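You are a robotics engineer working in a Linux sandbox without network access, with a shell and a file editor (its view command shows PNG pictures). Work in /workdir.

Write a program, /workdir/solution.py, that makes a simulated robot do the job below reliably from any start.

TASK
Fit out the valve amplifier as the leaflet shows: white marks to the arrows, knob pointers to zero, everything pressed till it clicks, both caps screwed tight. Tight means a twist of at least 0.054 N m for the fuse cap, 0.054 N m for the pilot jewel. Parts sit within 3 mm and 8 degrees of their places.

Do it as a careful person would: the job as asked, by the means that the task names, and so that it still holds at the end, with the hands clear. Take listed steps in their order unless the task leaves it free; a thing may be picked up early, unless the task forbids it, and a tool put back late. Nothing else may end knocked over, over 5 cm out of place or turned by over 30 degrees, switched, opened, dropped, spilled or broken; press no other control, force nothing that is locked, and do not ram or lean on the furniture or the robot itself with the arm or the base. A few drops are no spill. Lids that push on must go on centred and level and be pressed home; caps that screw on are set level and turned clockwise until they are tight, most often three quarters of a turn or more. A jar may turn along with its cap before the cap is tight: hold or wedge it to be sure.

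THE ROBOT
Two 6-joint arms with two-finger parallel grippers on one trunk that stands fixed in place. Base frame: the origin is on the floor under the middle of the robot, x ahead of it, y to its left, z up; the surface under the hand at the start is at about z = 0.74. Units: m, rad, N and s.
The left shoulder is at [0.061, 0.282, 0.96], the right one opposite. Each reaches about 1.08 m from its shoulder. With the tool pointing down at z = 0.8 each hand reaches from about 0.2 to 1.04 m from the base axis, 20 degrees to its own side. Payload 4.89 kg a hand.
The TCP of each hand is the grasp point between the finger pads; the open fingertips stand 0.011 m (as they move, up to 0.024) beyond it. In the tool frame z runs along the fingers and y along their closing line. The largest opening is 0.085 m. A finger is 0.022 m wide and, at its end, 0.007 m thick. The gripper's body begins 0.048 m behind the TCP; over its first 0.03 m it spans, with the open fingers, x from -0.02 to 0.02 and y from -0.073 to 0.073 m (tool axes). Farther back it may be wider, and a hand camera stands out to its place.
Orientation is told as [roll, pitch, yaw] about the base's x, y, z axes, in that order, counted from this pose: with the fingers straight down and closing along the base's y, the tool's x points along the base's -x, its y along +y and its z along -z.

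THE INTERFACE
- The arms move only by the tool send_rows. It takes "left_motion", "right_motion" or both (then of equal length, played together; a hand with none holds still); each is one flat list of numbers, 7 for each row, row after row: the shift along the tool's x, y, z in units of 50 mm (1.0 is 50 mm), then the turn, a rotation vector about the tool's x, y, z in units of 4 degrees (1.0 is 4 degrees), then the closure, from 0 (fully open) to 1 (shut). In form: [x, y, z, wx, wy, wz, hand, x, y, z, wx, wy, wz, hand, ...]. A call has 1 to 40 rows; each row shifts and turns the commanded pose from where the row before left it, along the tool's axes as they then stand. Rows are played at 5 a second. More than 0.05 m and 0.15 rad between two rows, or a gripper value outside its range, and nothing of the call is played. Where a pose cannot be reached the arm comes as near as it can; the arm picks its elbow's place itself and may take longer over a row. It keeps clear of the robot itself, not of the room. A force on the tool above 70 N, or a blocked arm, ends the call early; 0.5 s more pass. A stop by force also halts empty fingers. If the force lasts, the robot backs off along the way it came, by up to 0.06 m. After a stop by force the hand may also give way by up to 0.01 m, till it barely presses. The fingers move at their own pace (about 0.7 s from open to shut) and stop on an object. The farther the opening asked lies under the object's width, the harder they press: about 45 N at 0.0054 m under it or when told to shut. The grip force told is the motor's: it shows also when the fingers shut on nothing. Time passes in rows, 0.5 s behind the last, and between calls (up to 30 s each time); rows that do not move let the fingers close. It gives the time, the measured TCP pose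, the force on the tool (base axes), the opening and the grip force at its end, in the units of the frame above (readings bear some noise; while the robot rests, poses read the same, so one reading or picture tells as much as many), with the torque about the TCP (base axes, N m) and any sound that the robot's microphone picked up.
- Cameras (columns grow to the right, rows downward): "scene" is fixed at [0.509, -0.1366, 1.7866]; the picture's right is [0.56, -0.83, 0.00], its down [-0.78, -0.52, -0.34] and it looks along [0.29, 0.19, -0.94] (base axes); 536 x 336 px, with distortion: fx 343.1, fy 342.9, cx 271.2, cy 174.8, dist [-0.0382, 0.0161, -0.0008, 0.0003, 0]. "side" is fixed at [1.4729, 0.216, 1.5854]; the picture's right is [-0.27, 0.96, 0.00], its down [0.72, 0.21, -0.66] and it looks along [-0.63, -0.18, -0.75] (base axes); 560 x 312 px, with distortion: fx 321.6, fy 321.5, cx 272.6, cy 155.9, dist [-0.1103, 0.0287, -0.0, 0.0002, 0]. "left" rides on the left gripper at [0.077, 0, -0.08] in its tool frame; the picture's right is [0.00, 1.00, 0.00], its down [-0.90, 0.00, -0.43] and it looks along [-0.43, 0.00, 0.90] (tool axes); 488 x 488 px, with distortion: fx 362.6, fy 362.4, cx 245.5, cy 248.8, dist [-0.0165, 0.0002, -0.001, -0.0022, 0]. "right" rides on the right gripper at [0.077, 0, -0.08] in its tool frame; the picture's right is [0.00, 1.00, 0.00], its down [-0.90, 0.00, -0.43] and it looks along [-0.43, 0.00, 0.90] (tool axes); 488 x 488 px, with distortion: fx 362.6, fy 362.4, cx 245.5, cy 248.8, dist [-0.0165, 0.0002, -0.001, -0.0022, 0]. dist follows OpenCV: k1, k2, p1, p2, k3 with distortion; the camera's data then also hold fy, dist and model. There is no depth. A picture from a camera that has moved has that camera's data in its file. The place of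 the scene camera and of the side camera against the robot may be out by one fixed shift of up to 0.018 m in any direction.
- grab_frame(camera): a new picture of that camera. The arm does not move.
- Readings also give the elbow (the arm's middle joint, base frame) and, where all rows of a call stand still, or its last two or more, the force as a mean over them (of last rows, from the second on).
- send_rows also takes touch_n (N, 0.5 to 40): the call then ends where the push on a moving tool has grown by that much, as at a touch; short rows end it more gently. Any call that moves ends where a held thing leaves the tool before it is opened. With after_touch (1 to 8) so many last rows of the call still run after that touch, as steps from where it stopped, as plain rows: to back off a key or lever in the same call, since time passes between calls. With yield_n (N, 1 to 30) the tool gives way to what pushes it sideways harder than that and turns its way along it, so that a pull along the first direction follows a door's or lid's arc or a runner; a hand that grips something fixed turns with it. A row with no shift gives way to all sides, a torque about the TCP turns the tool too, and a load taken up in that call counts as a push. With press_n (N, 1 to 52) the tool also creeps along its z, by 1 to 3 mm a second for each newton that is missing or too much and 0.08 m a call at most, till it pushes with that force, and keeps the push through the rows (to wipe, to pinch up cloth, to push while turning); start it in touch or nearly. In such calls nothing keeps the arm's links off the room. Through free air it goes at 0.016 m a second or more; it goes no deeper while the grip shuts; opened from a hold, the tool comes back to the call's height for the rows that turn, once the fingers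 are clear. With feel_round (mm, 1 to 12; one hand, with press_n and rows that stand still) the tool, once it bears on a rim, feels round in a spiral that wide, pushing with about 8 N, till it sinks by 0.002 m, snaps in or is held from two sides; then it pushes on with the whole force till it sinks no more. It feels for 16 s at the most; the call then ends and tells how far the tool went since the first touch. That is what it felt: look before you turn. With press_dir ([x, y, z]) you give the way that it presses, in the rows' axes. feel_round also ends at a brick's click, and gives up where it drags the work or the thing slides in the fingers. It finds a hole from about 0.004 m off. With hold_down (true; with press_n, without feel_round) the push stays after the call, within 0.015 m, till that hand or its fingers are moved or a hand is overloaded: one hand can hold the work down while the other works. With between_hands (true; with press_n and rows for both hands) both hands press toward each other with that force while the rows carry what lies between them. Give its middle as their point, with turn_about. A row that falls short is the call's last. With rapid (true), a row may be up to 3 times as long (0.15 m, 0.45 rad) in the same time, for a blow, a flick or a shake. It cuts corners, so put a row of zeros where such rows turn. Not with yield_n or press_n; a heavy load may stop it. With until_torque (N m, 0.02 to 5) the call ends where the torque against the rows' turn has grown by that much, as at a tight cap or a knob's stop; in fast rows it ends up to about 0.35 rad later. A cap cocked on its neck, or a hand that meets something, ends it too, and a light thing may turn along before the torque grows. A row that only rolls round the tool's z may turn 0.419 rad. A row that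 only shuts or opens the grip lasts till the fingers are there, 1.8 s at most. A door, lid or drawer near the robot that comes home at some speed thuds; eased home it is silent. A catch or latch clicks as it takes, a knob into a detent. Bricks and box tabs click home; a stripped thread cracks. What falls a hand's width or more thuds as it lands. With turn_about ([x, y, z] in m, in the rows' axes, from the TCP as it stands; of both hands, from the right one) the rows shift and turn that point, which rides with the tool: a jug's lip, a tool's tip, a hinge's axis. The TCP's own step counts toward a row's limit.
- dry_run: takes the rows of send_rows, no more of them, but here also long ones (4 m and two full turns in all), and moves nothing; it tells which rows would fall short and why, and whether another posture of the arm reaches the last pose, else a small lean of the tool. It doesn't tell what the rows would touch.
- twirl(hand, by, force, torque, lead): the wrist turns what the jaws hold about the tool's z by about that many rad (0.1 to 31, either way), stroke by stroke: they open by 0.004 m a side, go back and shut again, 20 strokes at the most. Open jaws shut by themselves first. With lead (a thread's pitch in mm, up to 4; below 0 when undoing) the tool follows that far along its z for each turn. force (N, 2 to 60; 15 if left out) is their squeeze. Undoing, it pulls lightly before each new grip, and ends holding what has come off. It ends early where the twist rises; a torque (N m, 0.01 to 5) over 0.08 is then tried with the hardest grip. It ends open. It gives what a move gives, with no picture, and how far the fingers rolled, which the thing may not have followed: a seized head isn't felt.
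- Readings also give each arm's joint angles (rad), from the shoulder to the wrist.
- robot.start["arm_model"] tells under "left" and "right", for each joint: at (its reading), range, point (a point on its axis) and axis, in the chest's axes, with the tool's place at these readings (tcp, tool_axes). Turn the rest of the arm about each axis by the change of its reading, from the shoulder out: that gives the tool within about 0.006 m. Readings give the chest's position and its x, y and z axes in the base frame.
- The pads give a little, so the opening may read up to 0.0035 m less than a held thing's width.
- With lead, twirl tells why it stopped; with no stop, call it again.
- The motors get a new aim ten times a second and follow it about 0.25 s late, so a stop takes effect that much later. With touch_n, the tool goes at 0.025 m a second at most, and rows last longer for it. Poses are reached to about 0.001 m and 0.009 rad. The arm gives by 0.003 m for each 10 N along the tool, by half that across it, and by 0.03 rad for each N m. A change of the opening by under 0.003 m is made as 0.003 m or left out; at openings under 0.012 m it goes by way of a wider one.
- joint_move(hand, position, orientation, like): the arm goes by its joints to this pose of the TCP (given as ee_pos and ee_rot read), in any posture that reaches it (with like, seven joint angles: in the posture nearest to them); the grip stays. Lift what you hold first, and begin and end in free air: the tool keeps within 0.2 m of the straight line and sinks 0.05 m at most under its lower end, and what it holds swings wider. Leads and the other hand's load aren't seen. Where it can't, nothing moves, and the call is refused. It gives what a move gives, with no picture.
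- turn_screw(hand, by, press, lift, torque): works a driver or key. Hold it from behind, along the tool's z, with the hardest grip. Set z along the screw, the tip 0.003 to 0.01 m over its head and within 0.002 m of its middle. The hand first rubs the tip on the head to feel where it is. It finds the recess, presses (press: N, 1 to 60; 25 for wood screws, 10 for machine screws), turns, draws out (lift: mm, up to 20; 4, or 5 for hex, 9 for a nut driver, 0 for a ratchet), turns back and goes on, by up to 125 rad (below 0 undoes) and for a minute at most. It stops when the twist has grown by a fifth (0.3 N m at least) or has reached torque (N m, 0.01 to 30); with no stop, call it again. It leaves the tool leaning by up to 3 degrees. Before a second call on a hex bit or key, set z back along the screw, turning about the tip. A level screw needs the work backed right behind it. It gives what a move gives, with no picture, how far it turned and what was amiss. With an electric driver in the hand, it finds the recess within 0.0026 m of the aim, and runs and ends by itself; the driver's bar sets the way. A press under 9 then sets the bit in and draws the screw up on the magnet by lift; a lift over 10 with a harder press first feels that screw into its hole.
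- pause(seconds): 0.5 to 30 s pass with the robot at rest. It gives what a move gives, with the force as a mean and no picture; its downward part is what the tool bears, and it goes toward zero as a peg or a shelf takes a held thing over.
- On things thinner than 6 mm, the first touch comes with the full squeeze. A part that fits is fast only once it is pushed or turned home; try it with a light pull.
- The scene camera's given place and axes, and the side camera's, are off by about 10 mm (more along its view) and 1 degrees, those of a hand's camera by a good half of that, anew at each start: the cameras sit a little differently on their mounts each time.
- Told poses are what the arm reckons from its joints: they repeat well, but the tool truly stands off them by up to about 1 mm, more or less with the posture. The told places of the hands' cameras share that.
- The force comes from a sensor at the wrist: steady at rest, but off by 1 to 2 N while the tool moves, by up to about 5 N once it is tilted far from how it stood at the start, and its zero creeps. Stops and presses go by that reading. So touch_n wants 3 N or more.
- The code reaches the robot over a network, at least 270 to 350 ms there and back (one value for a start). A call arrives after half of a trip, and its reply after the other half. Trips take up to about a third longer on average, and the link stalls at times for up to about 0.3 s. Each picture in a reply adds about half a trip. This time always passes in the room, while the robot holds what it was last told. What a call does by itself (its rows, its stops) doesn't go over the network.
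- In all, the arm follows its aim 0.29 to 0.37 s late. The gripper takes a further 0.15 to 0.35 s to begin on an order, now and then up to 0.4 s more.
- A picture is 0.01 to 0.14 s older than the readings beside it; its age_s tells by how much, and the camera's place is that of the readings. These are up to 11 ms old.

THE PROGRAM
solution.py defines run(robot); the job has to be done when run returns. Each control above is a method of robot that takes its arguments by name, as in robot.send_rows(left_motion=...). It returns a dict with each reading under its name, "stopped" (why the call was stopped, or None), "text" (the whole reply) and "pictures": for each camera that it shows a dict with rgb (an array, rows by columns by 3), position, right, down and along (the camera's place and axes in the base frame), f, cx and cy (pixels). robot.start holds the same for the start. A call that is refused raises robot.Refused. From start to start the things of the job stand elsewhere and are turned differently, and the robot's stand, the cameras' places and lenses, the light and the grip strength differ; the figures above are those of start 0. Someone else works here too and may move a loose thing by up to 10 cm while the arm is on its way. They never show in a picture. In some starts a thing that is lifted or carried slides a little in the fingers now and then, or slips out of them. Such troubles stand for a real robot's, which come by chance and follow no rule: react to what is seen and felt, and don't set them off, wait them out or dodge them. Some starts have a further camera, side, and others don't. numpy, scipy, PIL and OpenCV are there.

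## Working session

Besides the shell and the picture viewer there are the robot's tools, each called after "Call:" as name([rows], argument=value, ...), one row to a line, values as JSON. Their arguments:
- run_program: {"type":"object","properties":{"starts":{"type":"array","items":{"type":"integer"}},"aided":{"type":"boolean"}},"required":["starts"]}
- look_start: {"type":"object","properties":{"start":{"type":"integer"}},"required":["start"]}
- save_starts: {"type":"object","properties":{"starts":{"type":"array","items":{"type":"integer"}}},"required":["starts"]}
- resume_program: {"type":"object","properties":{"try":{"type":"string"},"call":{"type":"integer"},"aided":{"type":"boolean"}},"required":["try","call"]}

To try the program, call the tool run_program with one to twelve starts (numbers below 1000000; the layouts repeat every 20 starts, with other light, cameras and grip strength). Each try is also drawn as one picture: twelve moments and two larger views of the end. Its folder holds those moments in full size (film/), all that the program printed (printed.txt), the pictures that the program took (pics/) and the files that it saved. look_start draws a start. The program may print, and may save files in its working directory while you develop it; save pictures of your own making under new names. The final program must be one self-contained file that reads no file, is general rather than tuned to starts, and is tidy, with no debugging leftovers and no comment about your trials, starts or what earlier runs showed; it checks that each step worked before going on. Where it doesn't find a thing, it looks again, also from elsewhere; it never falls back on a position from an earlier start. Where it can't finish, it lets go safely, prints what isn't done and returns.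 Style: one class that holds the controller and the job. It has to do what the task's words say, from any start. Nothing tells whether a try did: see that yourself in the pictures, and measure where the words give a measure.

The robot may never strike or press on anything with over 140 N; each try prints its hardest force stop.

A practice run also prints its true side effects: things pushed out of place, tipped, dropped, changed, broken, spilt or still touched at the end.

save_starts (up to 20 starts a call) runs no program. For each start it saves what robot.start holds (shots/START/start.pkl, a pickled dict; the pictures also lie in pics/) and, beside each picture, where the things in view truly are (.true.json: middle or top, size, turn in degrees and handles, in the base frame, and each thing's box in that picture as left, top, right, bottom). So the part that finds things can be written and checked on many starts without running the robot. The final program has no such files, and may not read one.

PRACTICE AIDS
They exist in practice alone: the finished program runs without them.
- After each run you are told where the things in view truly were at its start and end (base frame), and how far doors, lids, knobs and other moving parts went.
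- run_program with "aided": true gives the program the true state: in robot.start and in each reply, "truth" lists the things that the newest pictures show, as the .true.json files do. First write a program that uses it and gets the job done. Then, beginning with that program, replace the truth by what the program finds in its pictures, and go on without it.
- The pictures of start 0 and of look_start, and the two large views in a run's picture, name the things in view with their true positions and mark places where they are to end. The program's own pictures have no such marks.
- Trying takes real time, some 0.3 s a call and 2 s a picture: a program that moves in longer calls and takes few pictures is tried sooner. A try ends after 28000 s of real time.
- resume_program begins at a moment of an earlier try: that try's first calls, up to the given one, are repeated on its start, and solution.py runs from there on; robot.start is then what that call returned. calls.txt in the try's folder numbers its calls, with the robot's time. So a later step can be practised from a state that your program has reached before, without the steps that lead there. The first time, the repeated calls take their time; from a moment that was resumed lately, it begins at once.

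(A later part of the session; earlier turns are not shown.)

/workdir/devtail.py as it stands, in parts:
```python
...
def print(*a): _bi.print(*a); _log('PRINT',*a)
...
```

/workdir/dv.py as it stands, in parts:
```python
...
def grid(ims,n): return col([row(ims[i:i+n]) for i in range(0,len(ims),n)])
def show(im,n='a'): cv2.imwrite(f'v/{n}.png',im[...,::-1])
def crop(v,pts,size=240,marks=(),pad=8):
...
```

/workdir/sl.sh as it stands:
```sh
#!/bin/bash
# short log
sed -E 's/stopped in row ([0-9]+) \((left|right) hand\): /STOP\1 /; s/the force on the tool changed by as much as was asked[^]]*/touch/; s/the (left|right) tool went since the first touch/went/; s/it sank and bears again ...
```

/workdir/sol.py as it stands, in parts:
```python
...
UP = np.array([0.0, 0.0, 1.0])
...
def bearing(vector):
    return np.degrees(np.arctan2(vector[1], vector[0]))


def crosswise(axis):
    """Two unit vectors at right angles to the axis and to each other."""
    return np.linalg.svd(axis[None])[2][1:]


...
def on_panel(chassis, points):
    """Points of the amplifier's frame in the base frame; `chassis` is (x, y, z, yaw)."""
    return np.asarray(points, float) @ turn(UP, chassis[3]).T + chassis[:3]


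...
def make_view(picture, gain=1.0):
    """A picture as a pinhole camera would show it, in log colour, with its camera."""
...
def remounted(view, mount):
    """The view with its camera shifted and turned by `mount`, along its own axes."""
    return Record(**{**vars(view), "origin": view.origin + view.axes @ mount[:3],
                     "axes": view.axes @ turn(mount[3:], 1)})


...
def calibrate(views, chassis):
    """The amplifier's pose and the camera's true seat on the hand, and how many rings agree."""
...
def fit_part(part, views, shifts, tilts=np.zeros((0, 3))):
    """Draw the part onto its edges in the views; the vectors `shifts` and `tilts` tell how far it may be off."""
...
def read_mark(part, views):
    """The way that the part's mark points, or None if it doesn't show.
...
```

View /workdir/v/a.png

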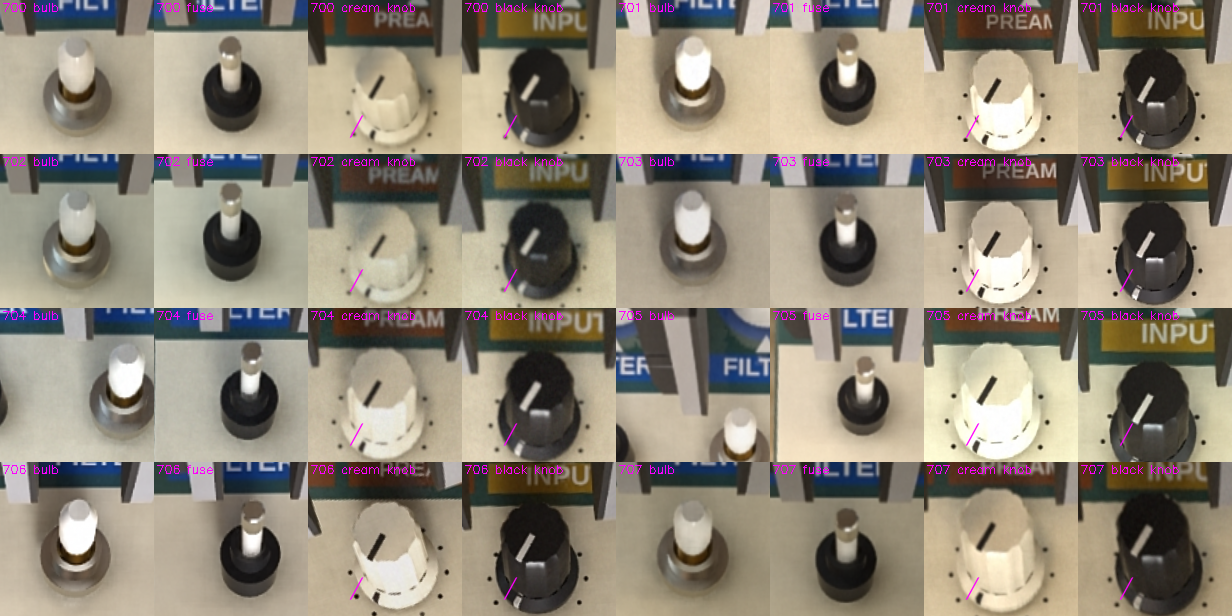

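```bash
cd /workdir && cat sq.py tcps.py dv.py; ls runs/041_start703/pics | wc -l; ls runs/041_start703/pics | sed -n 1,400p | grep png | tr '\n' ' '; sed -n 1,5p runs/041_start703/calls.txt
```

```text
import sys,cv2,json,numpy as np,glob
run=sys.argv[1]; ims=[]
for n in sys.argv[2:]:
    f=glob.glob(f'runs/{run}/pics/{int(n):03d}_*.png')[0]; c=json.load(open(f[:-3]+'json'))
    im=cv2.resize(cv2.imread(f)[::-1,::-1],(366,366),interpolation=cv2.INTER_AREA).copy()
    p=np.array(c['position'])*1000+77*(0.9*np.array(c['down'])+0.43*np.array(c['along']))+80*(-0.43*np.array(c['down'])+0.9*np.array(c['along']))
    cv2.putText(im,f'{n} {p.round()}',(2,360),0,0.45,(255,0,255),1); ims.append(im)
while len(ims)%4: ims.append(0*ims[0])
cv2.imwrite('v/a.png',np.vstack([np.hstack(ims[i:i+4]) for i in range(0,len(ims),4)]))
import sys,json,glob,numpy as np
out=[]
for f in sorted(glob.glob(f'runs/{sys.argv[1]}/pics/*_[lr]*.json'),key=lambda f:int(f.split('/')[-1].split('_')[0])):
    n=int(f.split('/')[-1].split('_')[0]); c=json.load(open(f))
    if int(sys.argv[2])<=n<=int(sys.argv[3]):
        p=np.array(c['position'])*1000+77*(0.9*np.array(c['down'])+0.43*np.array(c['along']))+80*(-0.43*np.array(c['down'])+0.9*np.array(c['along']))
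        out.append(f"{n}:{p[0]:.0f},{p[1]:.0f},{p[2]:.0f}")
print(*out)
from sol import *
import pickle,functools
np.set_printoptions(precision=2,suppress=True,linewidth=200)
M=pickle.load(open('mounts.pkl','rb'))
@functools.lru_cache(2)
def shots(run,s): return pickle.load(open(f'runs/{run}_start{s}/shots.pkl','rb'))
def view(run,s,i):
    t,h,r=shots(run,s)[i]; v=remounted(make_view(r['pictures'][h],M[s,h][2]),M[s,h][1]); v.tag=t; v.hand=h; v.truth=r.get('truth',[])
    st=r['state']; v.tcp=1000*np.array(st[h+'_ee_pos']); v.tool=Rotation.from_euler('xyz',st[h+'_ee_rot']).as_matrix()@FINGERS_DOWN; v.width=1000*st[h+'_width']
    if 'hide_fingers' in globals(): hide_fingers(v,v.tcp,v.tool,v.width)
    return v
def rgb(im): return np.uint8((np.exp(im)-20).clip(0,255))
def elev(v,foot,h0,h1,half,ppm=6,grid=5):
    foot=np.array(foot,float); d=unit((foot-v.origin)*[1,1,0]); side=np.array([d[1],-d[0],0])
    t=(np.arange(-half*ppm,half*ppm)+0.5)/ppm; zz=h1-(np.arange((h1-h0)*ppm)+0.5)/ppm
    X=foot+t[None,:,None]*side+zz[:,None,None]*UP; im=rgb(sample(v.image,project(v,X))).copy()
    for z in range(int(np.ceil(h0/grid))*grid,h1+1,grid):
        y=int((h1-z)*ppm)
        if z%10==0: cv2.putText(im,str(z),(0,y+4),0,0.4,(255,0,255),1)
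        for k in range(-(half//grid)*grid,half+1,grid): cv2.circle(im,(int((k+half)*ppm),y),1,(255,0,255) if k else (0,255,0),-1)
    return im
def row(ims):
    H=max(i.shape[0] for i in ims); return np.hstack([np.pad(i,((0,H-i.shape[0]),(0,0),(0,0))) for i in ims])
def col(ims):
    W=max(i.shape[1] for i in ims); return np.vstack([np.pad(i,((0,0),(0,W-i.shape[1]),(0,0))) for i in ims])
def grid(ims,n): return col([row(ims[i:i+n]) for i in range(0,len(ims),n)])
def show(im,n='a'): cv2.imwrite(f'v/{n}.png',im[...,::-1])
def crop(v,pts,size=240,marks=(),pad=8):
    uv=project(v,np.array(pts,float)).reshape(-1,2); c=(uv.min(0)+uv.max(0))/2; half=(uv.max(0)-uv.min(0)).max()/2+pad
    k=size/2/half; t=-(np.arange(size)+0.5-size/2)/k
    px=np.stack(np.broadcast_arrays(c[0]+t[None],c[1]+t[:,None]),-1)
    im=rgb(cv2.remap(v.image,np.float32(px),None,cv2.INTER_CUBIC)).copy()
    im[sample(v.free,px)<0.5]//=np.uint8([1,2,2])
    for m,colr in marks:
        for p in np.reshape(m,(-1,2)):
            q=size/2-0.5-(p-c)*k; cv2.circle(im,tuple(np.int32(q*8)),8,colr,-1,cv2.LINE_AA,3)
    return im
TRUE=[('power valve',925,265,764.5),('power valve',925,335,764.5),('rectifier',925,405,764.5),('input transformer',840,335,764.5),('can',840,265,764.5),('can',840,405,764.5),
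('preamp valve',925,-225,764.5),('preamp valve',925,-295,764.5),('preamp valve',925,-365,764.5),('shield',840,-225,748.5),('shield',840,-295,748.5),('shield',840,-365,748.5),
('bulb',758,265,748.5),('fuse',758,335,748.5),('jewel',690,300,748.5),('fuse cap',690,370,748.5),('red knob',760,-365,748.5),('cream knob',760,-225,748.5),('cream knob',690,-260,748.5),('black knob',760,-295,748.5)]
260
000_left.png 000_right.png 000_scene.png 000_side.png 002_scene.png 006_right.png 010_right.png 012_right.png 015_right.png 017_right.png 020_right.png 022_right.png 025_right.png 027_right.png 031_right.png 033_right.png 036_right.png 040_right.png 043_right.png 046_right.png 048_right.png 051_right.png 053_right.png 057_scene.png 060_left.png 064_left.png 066_left.png 069_left.png 072_left.png 075_left.png 079_left.png 082_left.png 085_left.png 088_left.png 090_left.png 092_left.png 095_left.png 097_left.png 099_left.png 102_left.png 105_left.png 107_left.png 111_left.png 113_left.png 115_left.png 118_left.png 120_left.png 122_left.png 128_left.png 132_left.png 140_left.png 149_left.png 155_left.png 159_left.png 167_left.png 176_left.png 183_left.png 187_left.png 196_left.png 204_left.png 210_left.png 214_left.png 224_left.png 232_left.png 240_left.png 244_left.png 249_left.png 258_left.png 263_left.png 267_left.png 271_left.png 281_left.png 286_right.png 289_right.png 296_right.png 298_right.png 307_right.png 314_right.png 317_right.png 326_right.png 329_right.png 338_right.png 345_right.png 348_right.png 354_right.png 365_right.png 371_right.png 374_right.png 382_right.png 391_right.png 396_right.png 399_right.png 408_right.png 420_right.png 426_right.png 429_right.png 435_right.png 443_right.png 448_left.png 451_left.png 456_left.png 463_left.png 470_left.png 473_left.png 479_left.png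 485_left.png 490_left.png 493_left.png 501_left.png 532_left.png 537_left.png 541_left.png 548_left.png 579_left.png 584_right.png 588_right.png 595_right.png 604_right.png 609_right.png 612_right.png 619_right.png 627_right.png 632_right.png 635_right.png 643_right.png 651_right.png 656_right.png 659_right.png 664_right.png 671_right.png 1 2.2 s send_rows
2 2.5 s grab_frame
3 6.2 s send_rows
4 8.2 s send_rows
5 8.5 s grab_frame
```

```bash
cd /workdir && cat > t703.py <<'E'
from dv import *
import json,glob
def load(n):
    f=glob.glob(f'runs/041_start703/pics/{n:03d}_*.json')[0]
    c=json.load(open(f)); c['rgb']=cv2.imread(f[:-4]+'png')[...,::-1]; return make_view(c)
ims=[]
for n,foot in ((314,(925,-295,764.5)),(317,(925,-295,764.5)),(326,(837,-10,835)),(329,(837,-10,835)),(338,(837,-10,811.5)),(354,(837,-10,811.5)),(365,(837,-10,811.5)),(382,(837,-10,811.5)),(391,(837,-10,811.5)),(408,(837,-10,811.5))):
    v=load(n); foot=np.array(foot,float)
    im=crop(v,[foot+(x,y,z) for x in(-25,25) for y in (-25,25) for z in (-15,60)],300)
    cv2.putText(im,str(n),(2,14),0,0.5,(255,0,255),1); ims.append(im)
show(grid(ims,5))
E
python t703.py; python tcps.py 041_start703 280 445; sed -n 300,350p runs/041_start703/calls.txt | tr '\n' ';'
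```

```text
281:841,173,901 286:924,-227,862 289:925,-226,824 296:837,48,902 298:837,49,902 307:840,44,908 314:924,-296,862 317:925,-296,824 326:837,-11,900 329:836,-11,900 338:836,-11,909 345:924,-366,863 348:924,-367,824 354:836,-72,900 365:837,-73,908 371:839,-227,867 374:839,-227,830 382:836,48,975 391:837,49,915 396:839,-297,868 399:839,-297,831 408:837,-12,976 420:838,-11,908 426:839,-366,867 429:839,-366,830 435:836,-71,975 443:837,-71,916
300 573.4 s send_rows;301 574.5 s send_rows;302 574.8 s grab_frame;303 576.8 s send_rows;304 578.0 s send_rows;305 580.9 s send_rows;306 582.2 s send_rows;307 583.4 s send_rows;308 583.6 s grab_frame;309 585.0 s send_rows;310 587.5 s send_rows;311 587.7 s grab_frame;312 590.2 s send_rows;313 591.5 s send_rows;314 593.2 s send_rows;315 595.5 s send_rows;316 596.8 s send_rows;317 597.1 s grab_frame;318 598.7 s send_rows;319 599.9 s send_rows;320 603.0 s send_rows;321 621.1 s send_rows;322 623.6 s send_rows;323 625.4 s send_rows;324 627.3 s send_rows;325 628.9 s send_rows;326 630.0 s send_rows;327 630.3 s grab_frame;328 632.3 s send_rows;329 633.5 s send_rows;330 635.2 s send_rows;331 636.5 s send_rows;332 637.6 s send_rows;333 637.9 s grab_frame;334 639.3 s send_rows;335 641.7 s send_rows;336 642.0 s grab_frame;337 644.6 s send_rows;338 645.9 s send_rows;339 647.5 s send_rows;340 649.9 s send_rows;341 651.0 s send_rows;342 652.1 s send_rows;343 653.2 s send_rows;344 653.5 s grab_frame;345 655.1 s send_rows;346 663.1 s send_rows;347 668.6 s send_rows;348 670.3 s send_rows;349 671.9 s send_rows;350 673.4 s send_rows;
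```

View /workdir/v/a.png

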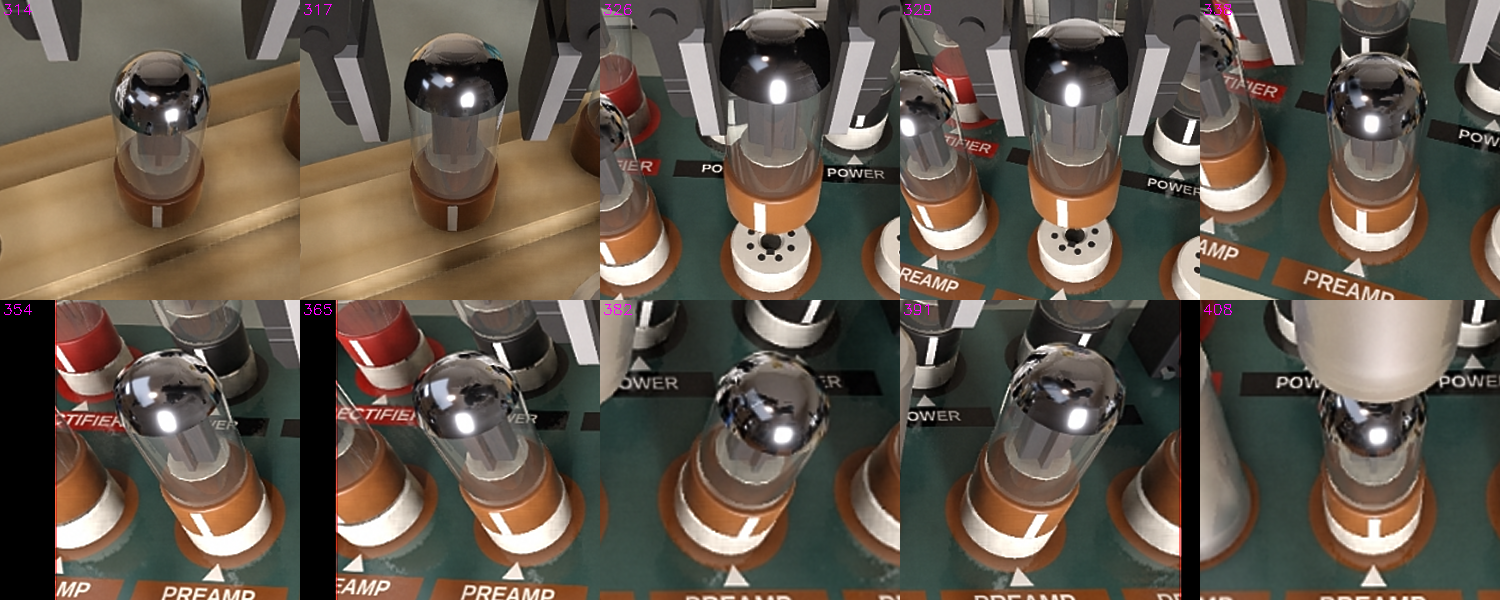

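```bash
cd /workdir && cat > t703b.py <<'E'
from dv import *
import json,glob
def load(n):
    f=glob.glob(f'runs/041_start703/pics/{n:03d}_*.json')[0]
    c=json.load(open(f)); c['rgb']=cv2.imread(f[:-4]+'png')[...,::-1]; return make_view(c)
ch,mount,ag=calibrate([load(n) for n in (6,10,12,15,17,20)],np.array([837,20,797.5,0.]))
print(ch,mount,ag)
for n in (338,354,365,382,391,408):
    v=remounted(load(n),mount)
    p=Record(kind='preamp valve',foot=on_panel(ch,(0,-30,13.5)),axis=UP,sunk=0,mark=None)
    f=fit_part(p,[v],np.diag([.7,.7,.3]),crosswise(UP)); m=read_mark(f,[v]); m0=read_mark(p,[v])
    print(n,f.foot-p.foot,f.axis*100,round(f.score,2),None if m is None else bearing(m)%360,None if m0 is None else bearing(m0)%360)
E
python t703b.py; grep -n "" runs/041_start703/calls.txt | sed -n 378,412p | tr '\n' ';'; ls runs/041_start703/film; python sq.py 041_start703 396 399 408 420 426 435 443 382
```

```text
[836.8   19.04 797.36  -0.02] [2.22 0.34 1.28 0.15 0.77 0.26] 58
338 [-0.24  0.23 -0.14] [-0.99 -0.9  99.99] 0.38 180.60603497083397 179.7792794891813
354 [-0.42  0.49 -0.04] [-1.13 -1.04 99.99] 0.35 179.8202836406412 176.57802659321453
365 [-0.35  0.52  0.02] [-0.01 -1.28 99.99] 0.33 180.10725519590702 177.3494508740146
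382 [-0.01 -0.58  0.11] [-0.67  1.82 99.98] 0.4 181.77892721783581 183.41951290988914
391 [ 0.15 -0.3   0.06] [-1.63  1.18 99.98] 0.43 183.19759150264346 183.93300387489282
408 [ 0.12 -0.3  -0.01] [-1.22  0.78 99.99] 0.3 180.90587389389725 181.8117096186918
378:378 731.1 s send_rows;379:379 731.4 s grab_frame;380:380 733.4 s send_rows;381:381 734.6 s send_rows;382:382 737.1 s send_rows;383:383 738.2 s send_rows;384:384 739.5 s send_rows;385:385 739.8 s grab_frame;386:386 741.2 s send_rows;387:387 743.6 s send_rows;388:388 743.9 s grab_frame;389:389 746.5 s send_rows;390:390 747.8 s send_rows;391:391 749.4 s send_rows;392:392 751.9 s send_rows;393:393 753.0 s send_rows;394:394 753.3 s grab_frame;395:395 754.9 s send_rows;396:396 763.8 s send_rows;397:397 766.3 s send_rows;398:398 768.0 s send_rows;399:399 769.6 s send_rows;400:400 771.1 s send_rows;401:401 771.4 s grab_frame;402:402 774.6 s send_rows;403:403 775.7 s send_rows;404:404 777.5 s send_rows;405:405 780.0 s send_rows;406:406 780.3 s grab_frame;407:407 781.7 s send_rows;408:408 784.0 s send_rows;409:409 784.3 s grab_frame;410:410 786.3 s send_rows;411:411 787.6 s send_rows;412:412 789.5 s send_rows;00_0s.png
01_35s.png
02_109s.png
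03_136s.png
04_229s.png
05_324s.png
06_447s.png
07_621s.png
08_852s.png
09_999s.png
10_1170s.png
11_1302s.png
```

View /workdir/v/a.png

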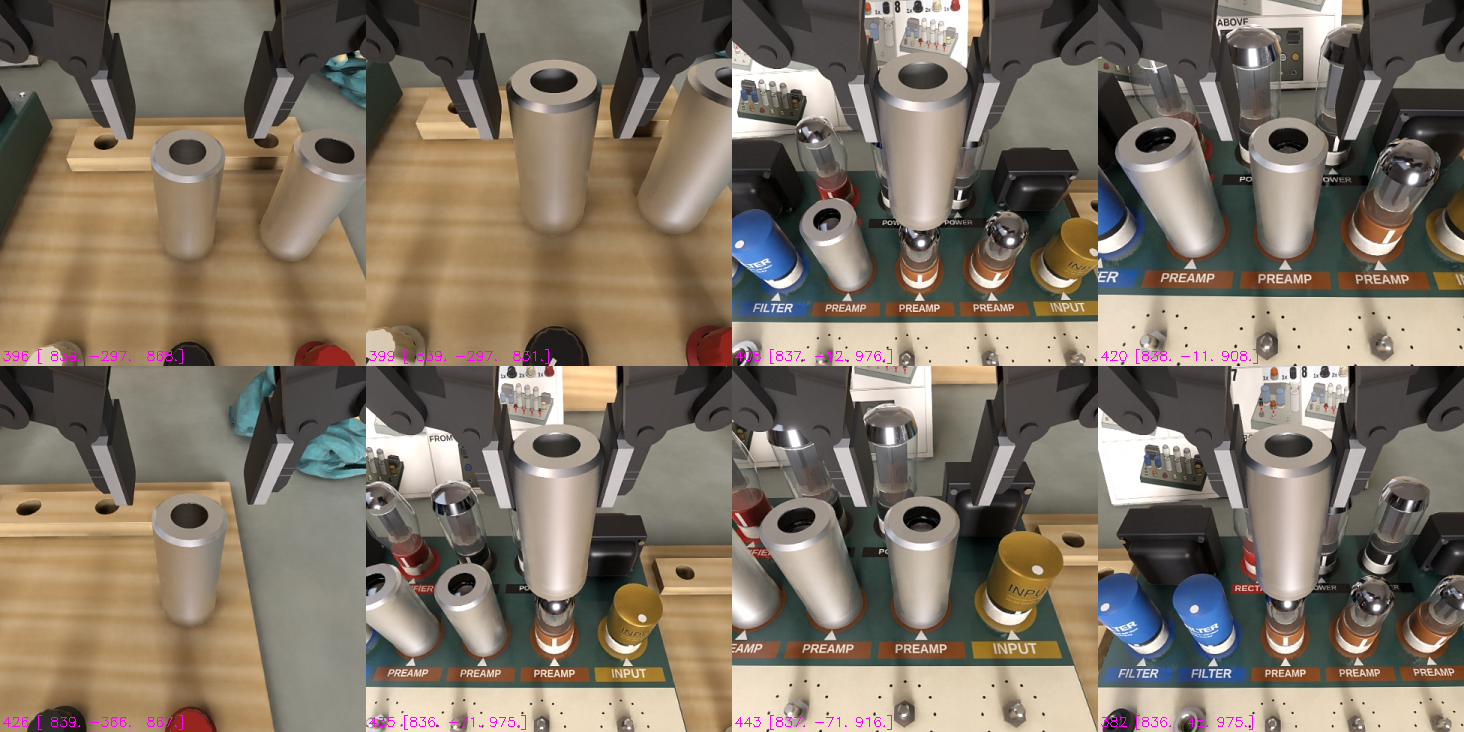

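```bash
cd /workdir && python - <<'E'
import glob
calls=[l.split() for l in open('runs/041_start703/calls.txt')]
grabs=[int(c[0]) for c in calls if c[-1]=='grab_frame']
pics=sorted(int(f.split('/')[-1].split('_')[0]) for f in glob.glob('runs/041_start703/pics/*.png'))
pics=[p for p in pics if p>0]
m=dict(zip(pics,grabs)); print(len(pics),len(grabs))
for a,b in((382,391),(408,420),(435,443)):
    print(a,b,m[a],m[b],[round(float(calls[k][1])-float(calls[k-1][1]),1) for k in range(m[a],m[b])])
E
grep -l "HOVER <shield" runs/*/log.txt | tail -30
```

```text
126 126
382 391 344 352 [1.6, 8.0, 5.5, 1.7, 1.6, 1.5, 1.1, 0.3]
408 420 368 379 [1.5, 7.0, 10.8, 2.5, 2.5, 2.5, 1.8, 2.4, 1.5, 1.1, 0.3]
435 443 394 401 [1.6, 8.9, 2.5, 1.7, 1.6, 1.5, 0.3]
runs/019_start9/log.txt
runs/021_start200/log.txt
runs/021_start201/log.txt
runs/021_start202/log.txt
runs/021_start203/log.txt
runs/021_start204/log.txt
runs/021_start205/log.txt
runs/021_start206/log.txt
runs/021_start207/log.txt
runs/023_start0/log.txt
runs/023_start10/log.txt
runs/023_start11/log.txt
runs/023_start12/log.txt
runs/023_start20/log.txt
runs/023_start4/log.txt
runs/023_start8/log.txt
runs/024_start0/log.txt
runs/024_start10/log.txt
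runs/024_start11/log.txt
runs/024_start12/log.txt
runs/024_start20/log.txt
runs/024_start4/log.txt
runs/024_start5/log.txt
runs/024_start8/log.txt
runs/027_start312/log.txt
runs/027_start405/log.txt
runs/027_start406/log.txt
runs/031_start516/log.txt
runs/038_start611/log.txt
runs/040_start611/log.txt
```

```bash
cd /workdir && for r in 021_start200 021_start203 024_start5; do echo == $r; awk '/^HOVER <shield/{p=1} /^CONFIRMED <shield/{print; p=0} p' runs/$r/log.txt | grep -E "INSPECT|press_n|touch_n|CONFIRMED" | ./sl.sh 200; done
```

```text
== 021_start200
INSPECT <shield [837.8 50. 884.9] ax[0.3 0.2 100. ] m- s0.51> tool [21.2 0.1 78.5] TRUE valve shi d[-0.9 -0.1 -1. ] mark -180.0 tilt 0
 331 t=618 r 36 {'tn': 3} p=[838.9 49.9 880.2] r=[-0.4 -14.6 0.1] F=[-0.5 0.8 1.4] Tz=0.02 w=36.4 ['STOP36 touch]
 332 t=621 r 8 {'pn': 22} p=[838.4 50.1 879.2] r=[-0.2 -14.8 0. ] F=[-6.4 -0.7 21.8] Tz=0.0 w=36.4 ['heard: snap']
 333 t=623 r 4 {'pn': 1} p=[838.5 50.1 879.2] r=[-0.1 -14.7 0.1] F=[-4.3 1.2 1.1] Tz=0.0 w=36.4 
CONFIRMED <shield [837.4 49.9 797.9] ax[-0. -0.1 100. ] m- s0.46> [-0.6 0.2 -0.4] TRUE valve shi d[-0.4 0.1 -1. ] mark -180.0 tilt 0
INSPECT <shield [838.2 -10.3 884.2] ax[0. -0.2 100. ] m- s0.53> tool [20.3 0.1 77.9] TRUE valve shi d[-1.2 -0.6 -0.3] mark -180.0 tilt 0
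 353 t=659 r 36 {'tn': 3} p=[838.1 -10.3 879.3] r=[0.1 -14.8 0.1] F=[0.6 0.7 1.2] Tz=0.01 w=36.4 ['STOP36 touch]
 354 t=661 r 8 {'pn': 22} p=[837.7 -10. 877.7] r=[0.1 -15. 0.1] F=[-2.8 -1. 22.2] Tz=0.01 w=36.4 ['heard: snap']
 355 t=663 r 4 {'pn': 1} p=[837.8 -10. 877.7] r=[0.1 -14.9 0. ] F=[-0.1 0.4 0.8] Tz=-0.02 w=36.4 
CONFIRMED <shield [837.7 -10.3 798. ] ax[-0.5 0.3 100. ] m- s0.53> [-0.3 -0.1 -0.2] TRUE valve shi d[-0.5 0.2 -1.1] mark -180.0 tilt 0
INSPECT <shield [835.5 -70.6 880.1] ax[0.2 -0.3 100. ] m- s0.54> tool [23.8 -0.2 81.4] TRUE valve shi d[1.5 -0.3 -1.2] mark -180.0 tilt 1
INSPECT <shield [838.4 -71.2 883.7] ax[-0. -0.3 100. ] m- s0.46> tool [23.5 -0.4 81.2] TRUE valve shi d[0.6 0.3 -1.8] mark -180.0 tilt 1
 380 t=703 r 35 {'tn': 3} p=[837.5 -70.4 884.1] r=[0.2 -15. -0.1] F=[0.2 0.4 2. ] Tz=0.0 w=36.4 ['STOP35 touch]
 381 t=705 r 8 {'pn': 22} p=[837.8 -70.2 882.8] r=[0.1 -15.3 -0.1] F=[-2.4 -1. 21.4] Tz=-0.02 w=36.4 ['heard: snap']
 382 t=707 r 4 {'pn': 1} p=[837.9 -70.2 882.8] r=[0.2 -15.3 -0.1] F=[0.2 0.5 1.1] Tz=-0.03 w=36.4 
CONFIRMED <shield [837.7 -70.5 798.2] ax[-0.1 0.2 100. ] m- s0.52> [-0.3 -0.2 -0.1] TRUE valve shi d[-0.7 0.4 -1.3] mark -180.0 tilt 0
== 021_start203
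INSPECT <shield [837.2 49.8 884.2] ax[0. 0. 100.] m- s0.51> tool [20.7 -0.1 78.7] TRUE valve shi d[-0.2 0.2 -0.3] mark -180.0 tilt 0
 509 t=1079 r 36 {'tn': 3} p=[837.6 50.4 879.7] r=[-0.2 -14.8 0.4] F=[0.1 -0.1 0.5] Tz=0.01 w=36.4 ['STOP36 touch]
 510 t=1082 r 8 {'pn': 22} p=[837. 50.4 878.4] r=[-0.2 -15. 0.4] F=[-5.8 -2.4 22.2] Tz=0.0 w=36.4 ['heard: snap']
 511 t=1084 r 4 {'pn': 1} p=[837.1 50.4 878.4] r=[-0.1 -14.9 0.2] F=[-3.6 -0.6 1.6] Tz=-0.07 w=36.4 
CONFIRMED <shield [836.2 49.5 797.6] ax[0.5 0.6 100. ] m- s0.51> [-0.7 -0.2 -0.3] TRUE valve shi d[0.6 0.3 -0.7] mark -180.0 tilt 0
INSPECT <shield [837.6 -10.4 883.3] ax[0. 0. 100.] m- s0.56> tool [20.3 -0.5 78.6] TRUE valve shi d[-0.6 0.4 -0.4] mark -180.0 tilt 0
 534 t=1124 r 35 {'tn': 3} p=[837.2 -9.5 879.4] r=[-0.1 -14.9 -0.3] F=[0.6 0. 0.7] Tz=-0.01 w=36.4 ['STOP35 touch]
 535 t=1127 r 8 {'pn': 22} p=[836.8 -9.7 878.1] r=[-0.1 -15. -0.3] F=[-5.5 -2.5 21.7] Tz=0.01 w=36.4 ['heard: snap']
 536 t=1129 r 4 {'pn': 1} p=[836.8 -9.7 878.1] r=[0. -15. -0.3] F=[0.8 -0.2 2.6] Tz=0.0 w=36.4 
CONFIRMED <shield [836.3 -10.2 797.5] ax[0.1 0.3 100. ] m- s0.56> [-0.6 0. -0.3] TRUE valve shi d[0.6 0.1 -0.6] mark -180.0 tilt 0
INSPECT <shield [837.2 -70.6 883.2] ax[0. 0.4 100. ] m- s0.55> tool [20. -0.3 78.4] TRUE valve shi d[-0.2 0.4 -0.3] mark -180.0 tilt 1
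 556 t=1165 r 36 {'tn': 3} p=[836.8 -69.7 886.5] r=[-0.4 -14.8 -0.1] F=[-0.3 1. -1.1] Tz=-0.01 w=36.4 ['STOP34 touch]
 557 t=1183 r 8 {'pn': 22, 'fr': 3} p=[834.9 -69.2 878.5] r=[-0.4 -14.7 0.5] F=[3.6 0.5 7.8] Tz=-0.01 w=36.4 ['went: [-0.0018, 0.0008, -0.0004]']
 558 t=1186 r 8 {'pn': 22} p=[835.1 -69.1 877.4] r=[-0.4 -14.9 -0.1] F=[2.3 -1.9 21.4] Tz=0.15 w=36.4 ['heard: snap']
 559 t=1188 r 4 {'pn': 1} p=[835.1 -69.1 877.4] r=[-0.4 -14.9 -0.2] F=[5.5 0.2 1.4] Tz=0.11 w=36.4 
CONFIRMED <shield [836.4 -70.2 797.6] ax[-0.2 0.3 100. ] m- s0.56> [-0.5 0.1 -0.3] TRUE valve shi d[0.7 0.1 -0.7] mark -180.0 tilt 0
== 024_start5
INSPECT <shield [836.2 50. 885. ] ax[0.2 -0.7 100. ] m- s0.59> tool [21.6 -0.3 78.9] TRUE valve shi d[0.7 -0.7 -1.1] mark -180.0 tilt 0
 622 t=1322 r 36 {'tn': 3} p=[838.1 50.1 881. ] r=[0.4 -14.8 0. ] F=[0.1 -0.3 0.6] Tz=0.01 w=36.4 ['STOP36 touch]
 623 t=1324 r 8 {'pn': 22} p=[837.3 50.1 879.7] r=[0.3 -15.1 0. ] F=[-6.2 -2.7 23.2] Tz=-0.02 w=36.4 ['heard: snap']
 624 t=1326 r 4 {'pn': 1} p=[837.4 50.1 879.7] r=[0.3 -15.1 -0.1] F=[-3.7 -0.5 0.5] Tz=-0.09 w=36.4 
CONFIRMED <shield [836.7 50.1 798.8] ax[-0.4 -0.1 100. ] m- s0.45> [-0.4 0.1 -0.2] TRUE valve shi d[0.5 -0.1 -1.9] mark -180.0 tilt 0
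INSPECT <shield [680.3 -180.2 756.8] ax[0.4 0.2 100. ] m- s0.32> tool [-16.2 -0.5 34.1] TRUE valve shi d[-0.4 0.1 0.2] mark -114.0 tilt 0
 690 t=1478 r 5 {'tn': 3} p=[692.2 -177.6 784.2] r=[0. 42.8 8.9] F=[0.1 -0.5 -0.7] Tz=-0.03 w=36.9 ['STOP5 touch]
 691 t=1480 r 4 {'pn': 1} p=[692.2 -177.5 784.2] r=[-0.1 42.8 8.9] F=[-0.3 -0.8 1.6] Tz=-0.06 w=36.9 
 712 t=1523 r 4 {'tn': 6} p=[682. -180. 830.8] r=[0. -15.1 -0.2] F=[0.1 -0.1 -0.4] Tz=0.01 w=50.4 
INSPECT <shield [836.7 -11. 884. ] ax[0. 0.2 100. ] m- s0.61> tool [21.9 -0.4 79.1] TRUE valve shi d[-0.7 -0.1 -1.1] mark -115.0 tilt 0
 721 t=1543 r 36 {'tn': 3} p=[838. -9.2 880.8] r=[0. -15.1 0.3] F=[0.2 0.5 0.7] Tz=0.0 w=37.2 ['STOP36 touch]
 722 t=1546 r 8 {'pn': 22} p=[837.7 -9.4 879.5] r=[0. -15.3 0.3] F=[-6.3 -3.1 21.1] Tz=0.01 w=36.9 ['heard: snap']
 723 t=1548 r 4 {'pn': 1} p=[837.8 -9.5 879.5] r=[0. -15.3 0.3] F=[-3.4 -1.6 1.8] Tz=0.01 w=36.9 
CONFIRMED <shield [837. -10. 798.8] ax[-0.5 -0.1 100. ] m- s0.49> [-0. 0. -0.2] TRUE valve shi d[0.2 0. -1.9] mark -114.0 tilt 0
INSPECT <shield [836.9 -70.7 884.9] ax[0. 0.2 100. ] m- s0.63> tool [20.1 -0.7 78.6] TRUE valve shi d[0.1 -0.4 -1. ] mark -180.0 tilt 0
 742 t=1582 r 36 {'tn': 3} p=[837. -69.4 891. ] r=[0.2 -15. -0.1] F=[0.5 0.7 -0.2] Tz=-0.03 w=36.4 ['STOP33 touch]
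 743 t=1596 r 8 {'pn': 22, 'fr': 3} p=[836.5 -70. 878.1] r=[0.1 -15.6 -1.2] F=[-0.4 0.2 1. ] Tz=-0.04 w=36.4 ['went: [-0.0004, -0.0004, -0.002]', 'heard: snap', 'STOP8 sank']
 744 t=1598 r 4 {'pn': 1} p=[836.6 -69.9 878. ] r=[0.1 -15.6 -1.2] F=[-3.2 -0.5 1.9] Tz=-0.01 w=36.4 
CONFIRMED <shield [836.4 -70. 798.6] ax[-0.1 -0.1 100. ] m- s0.50> [-0.7 -0. -0.4] TRUE valve shi d[0.7 0.1 -1.7] mark 179.0 tilt 0
```

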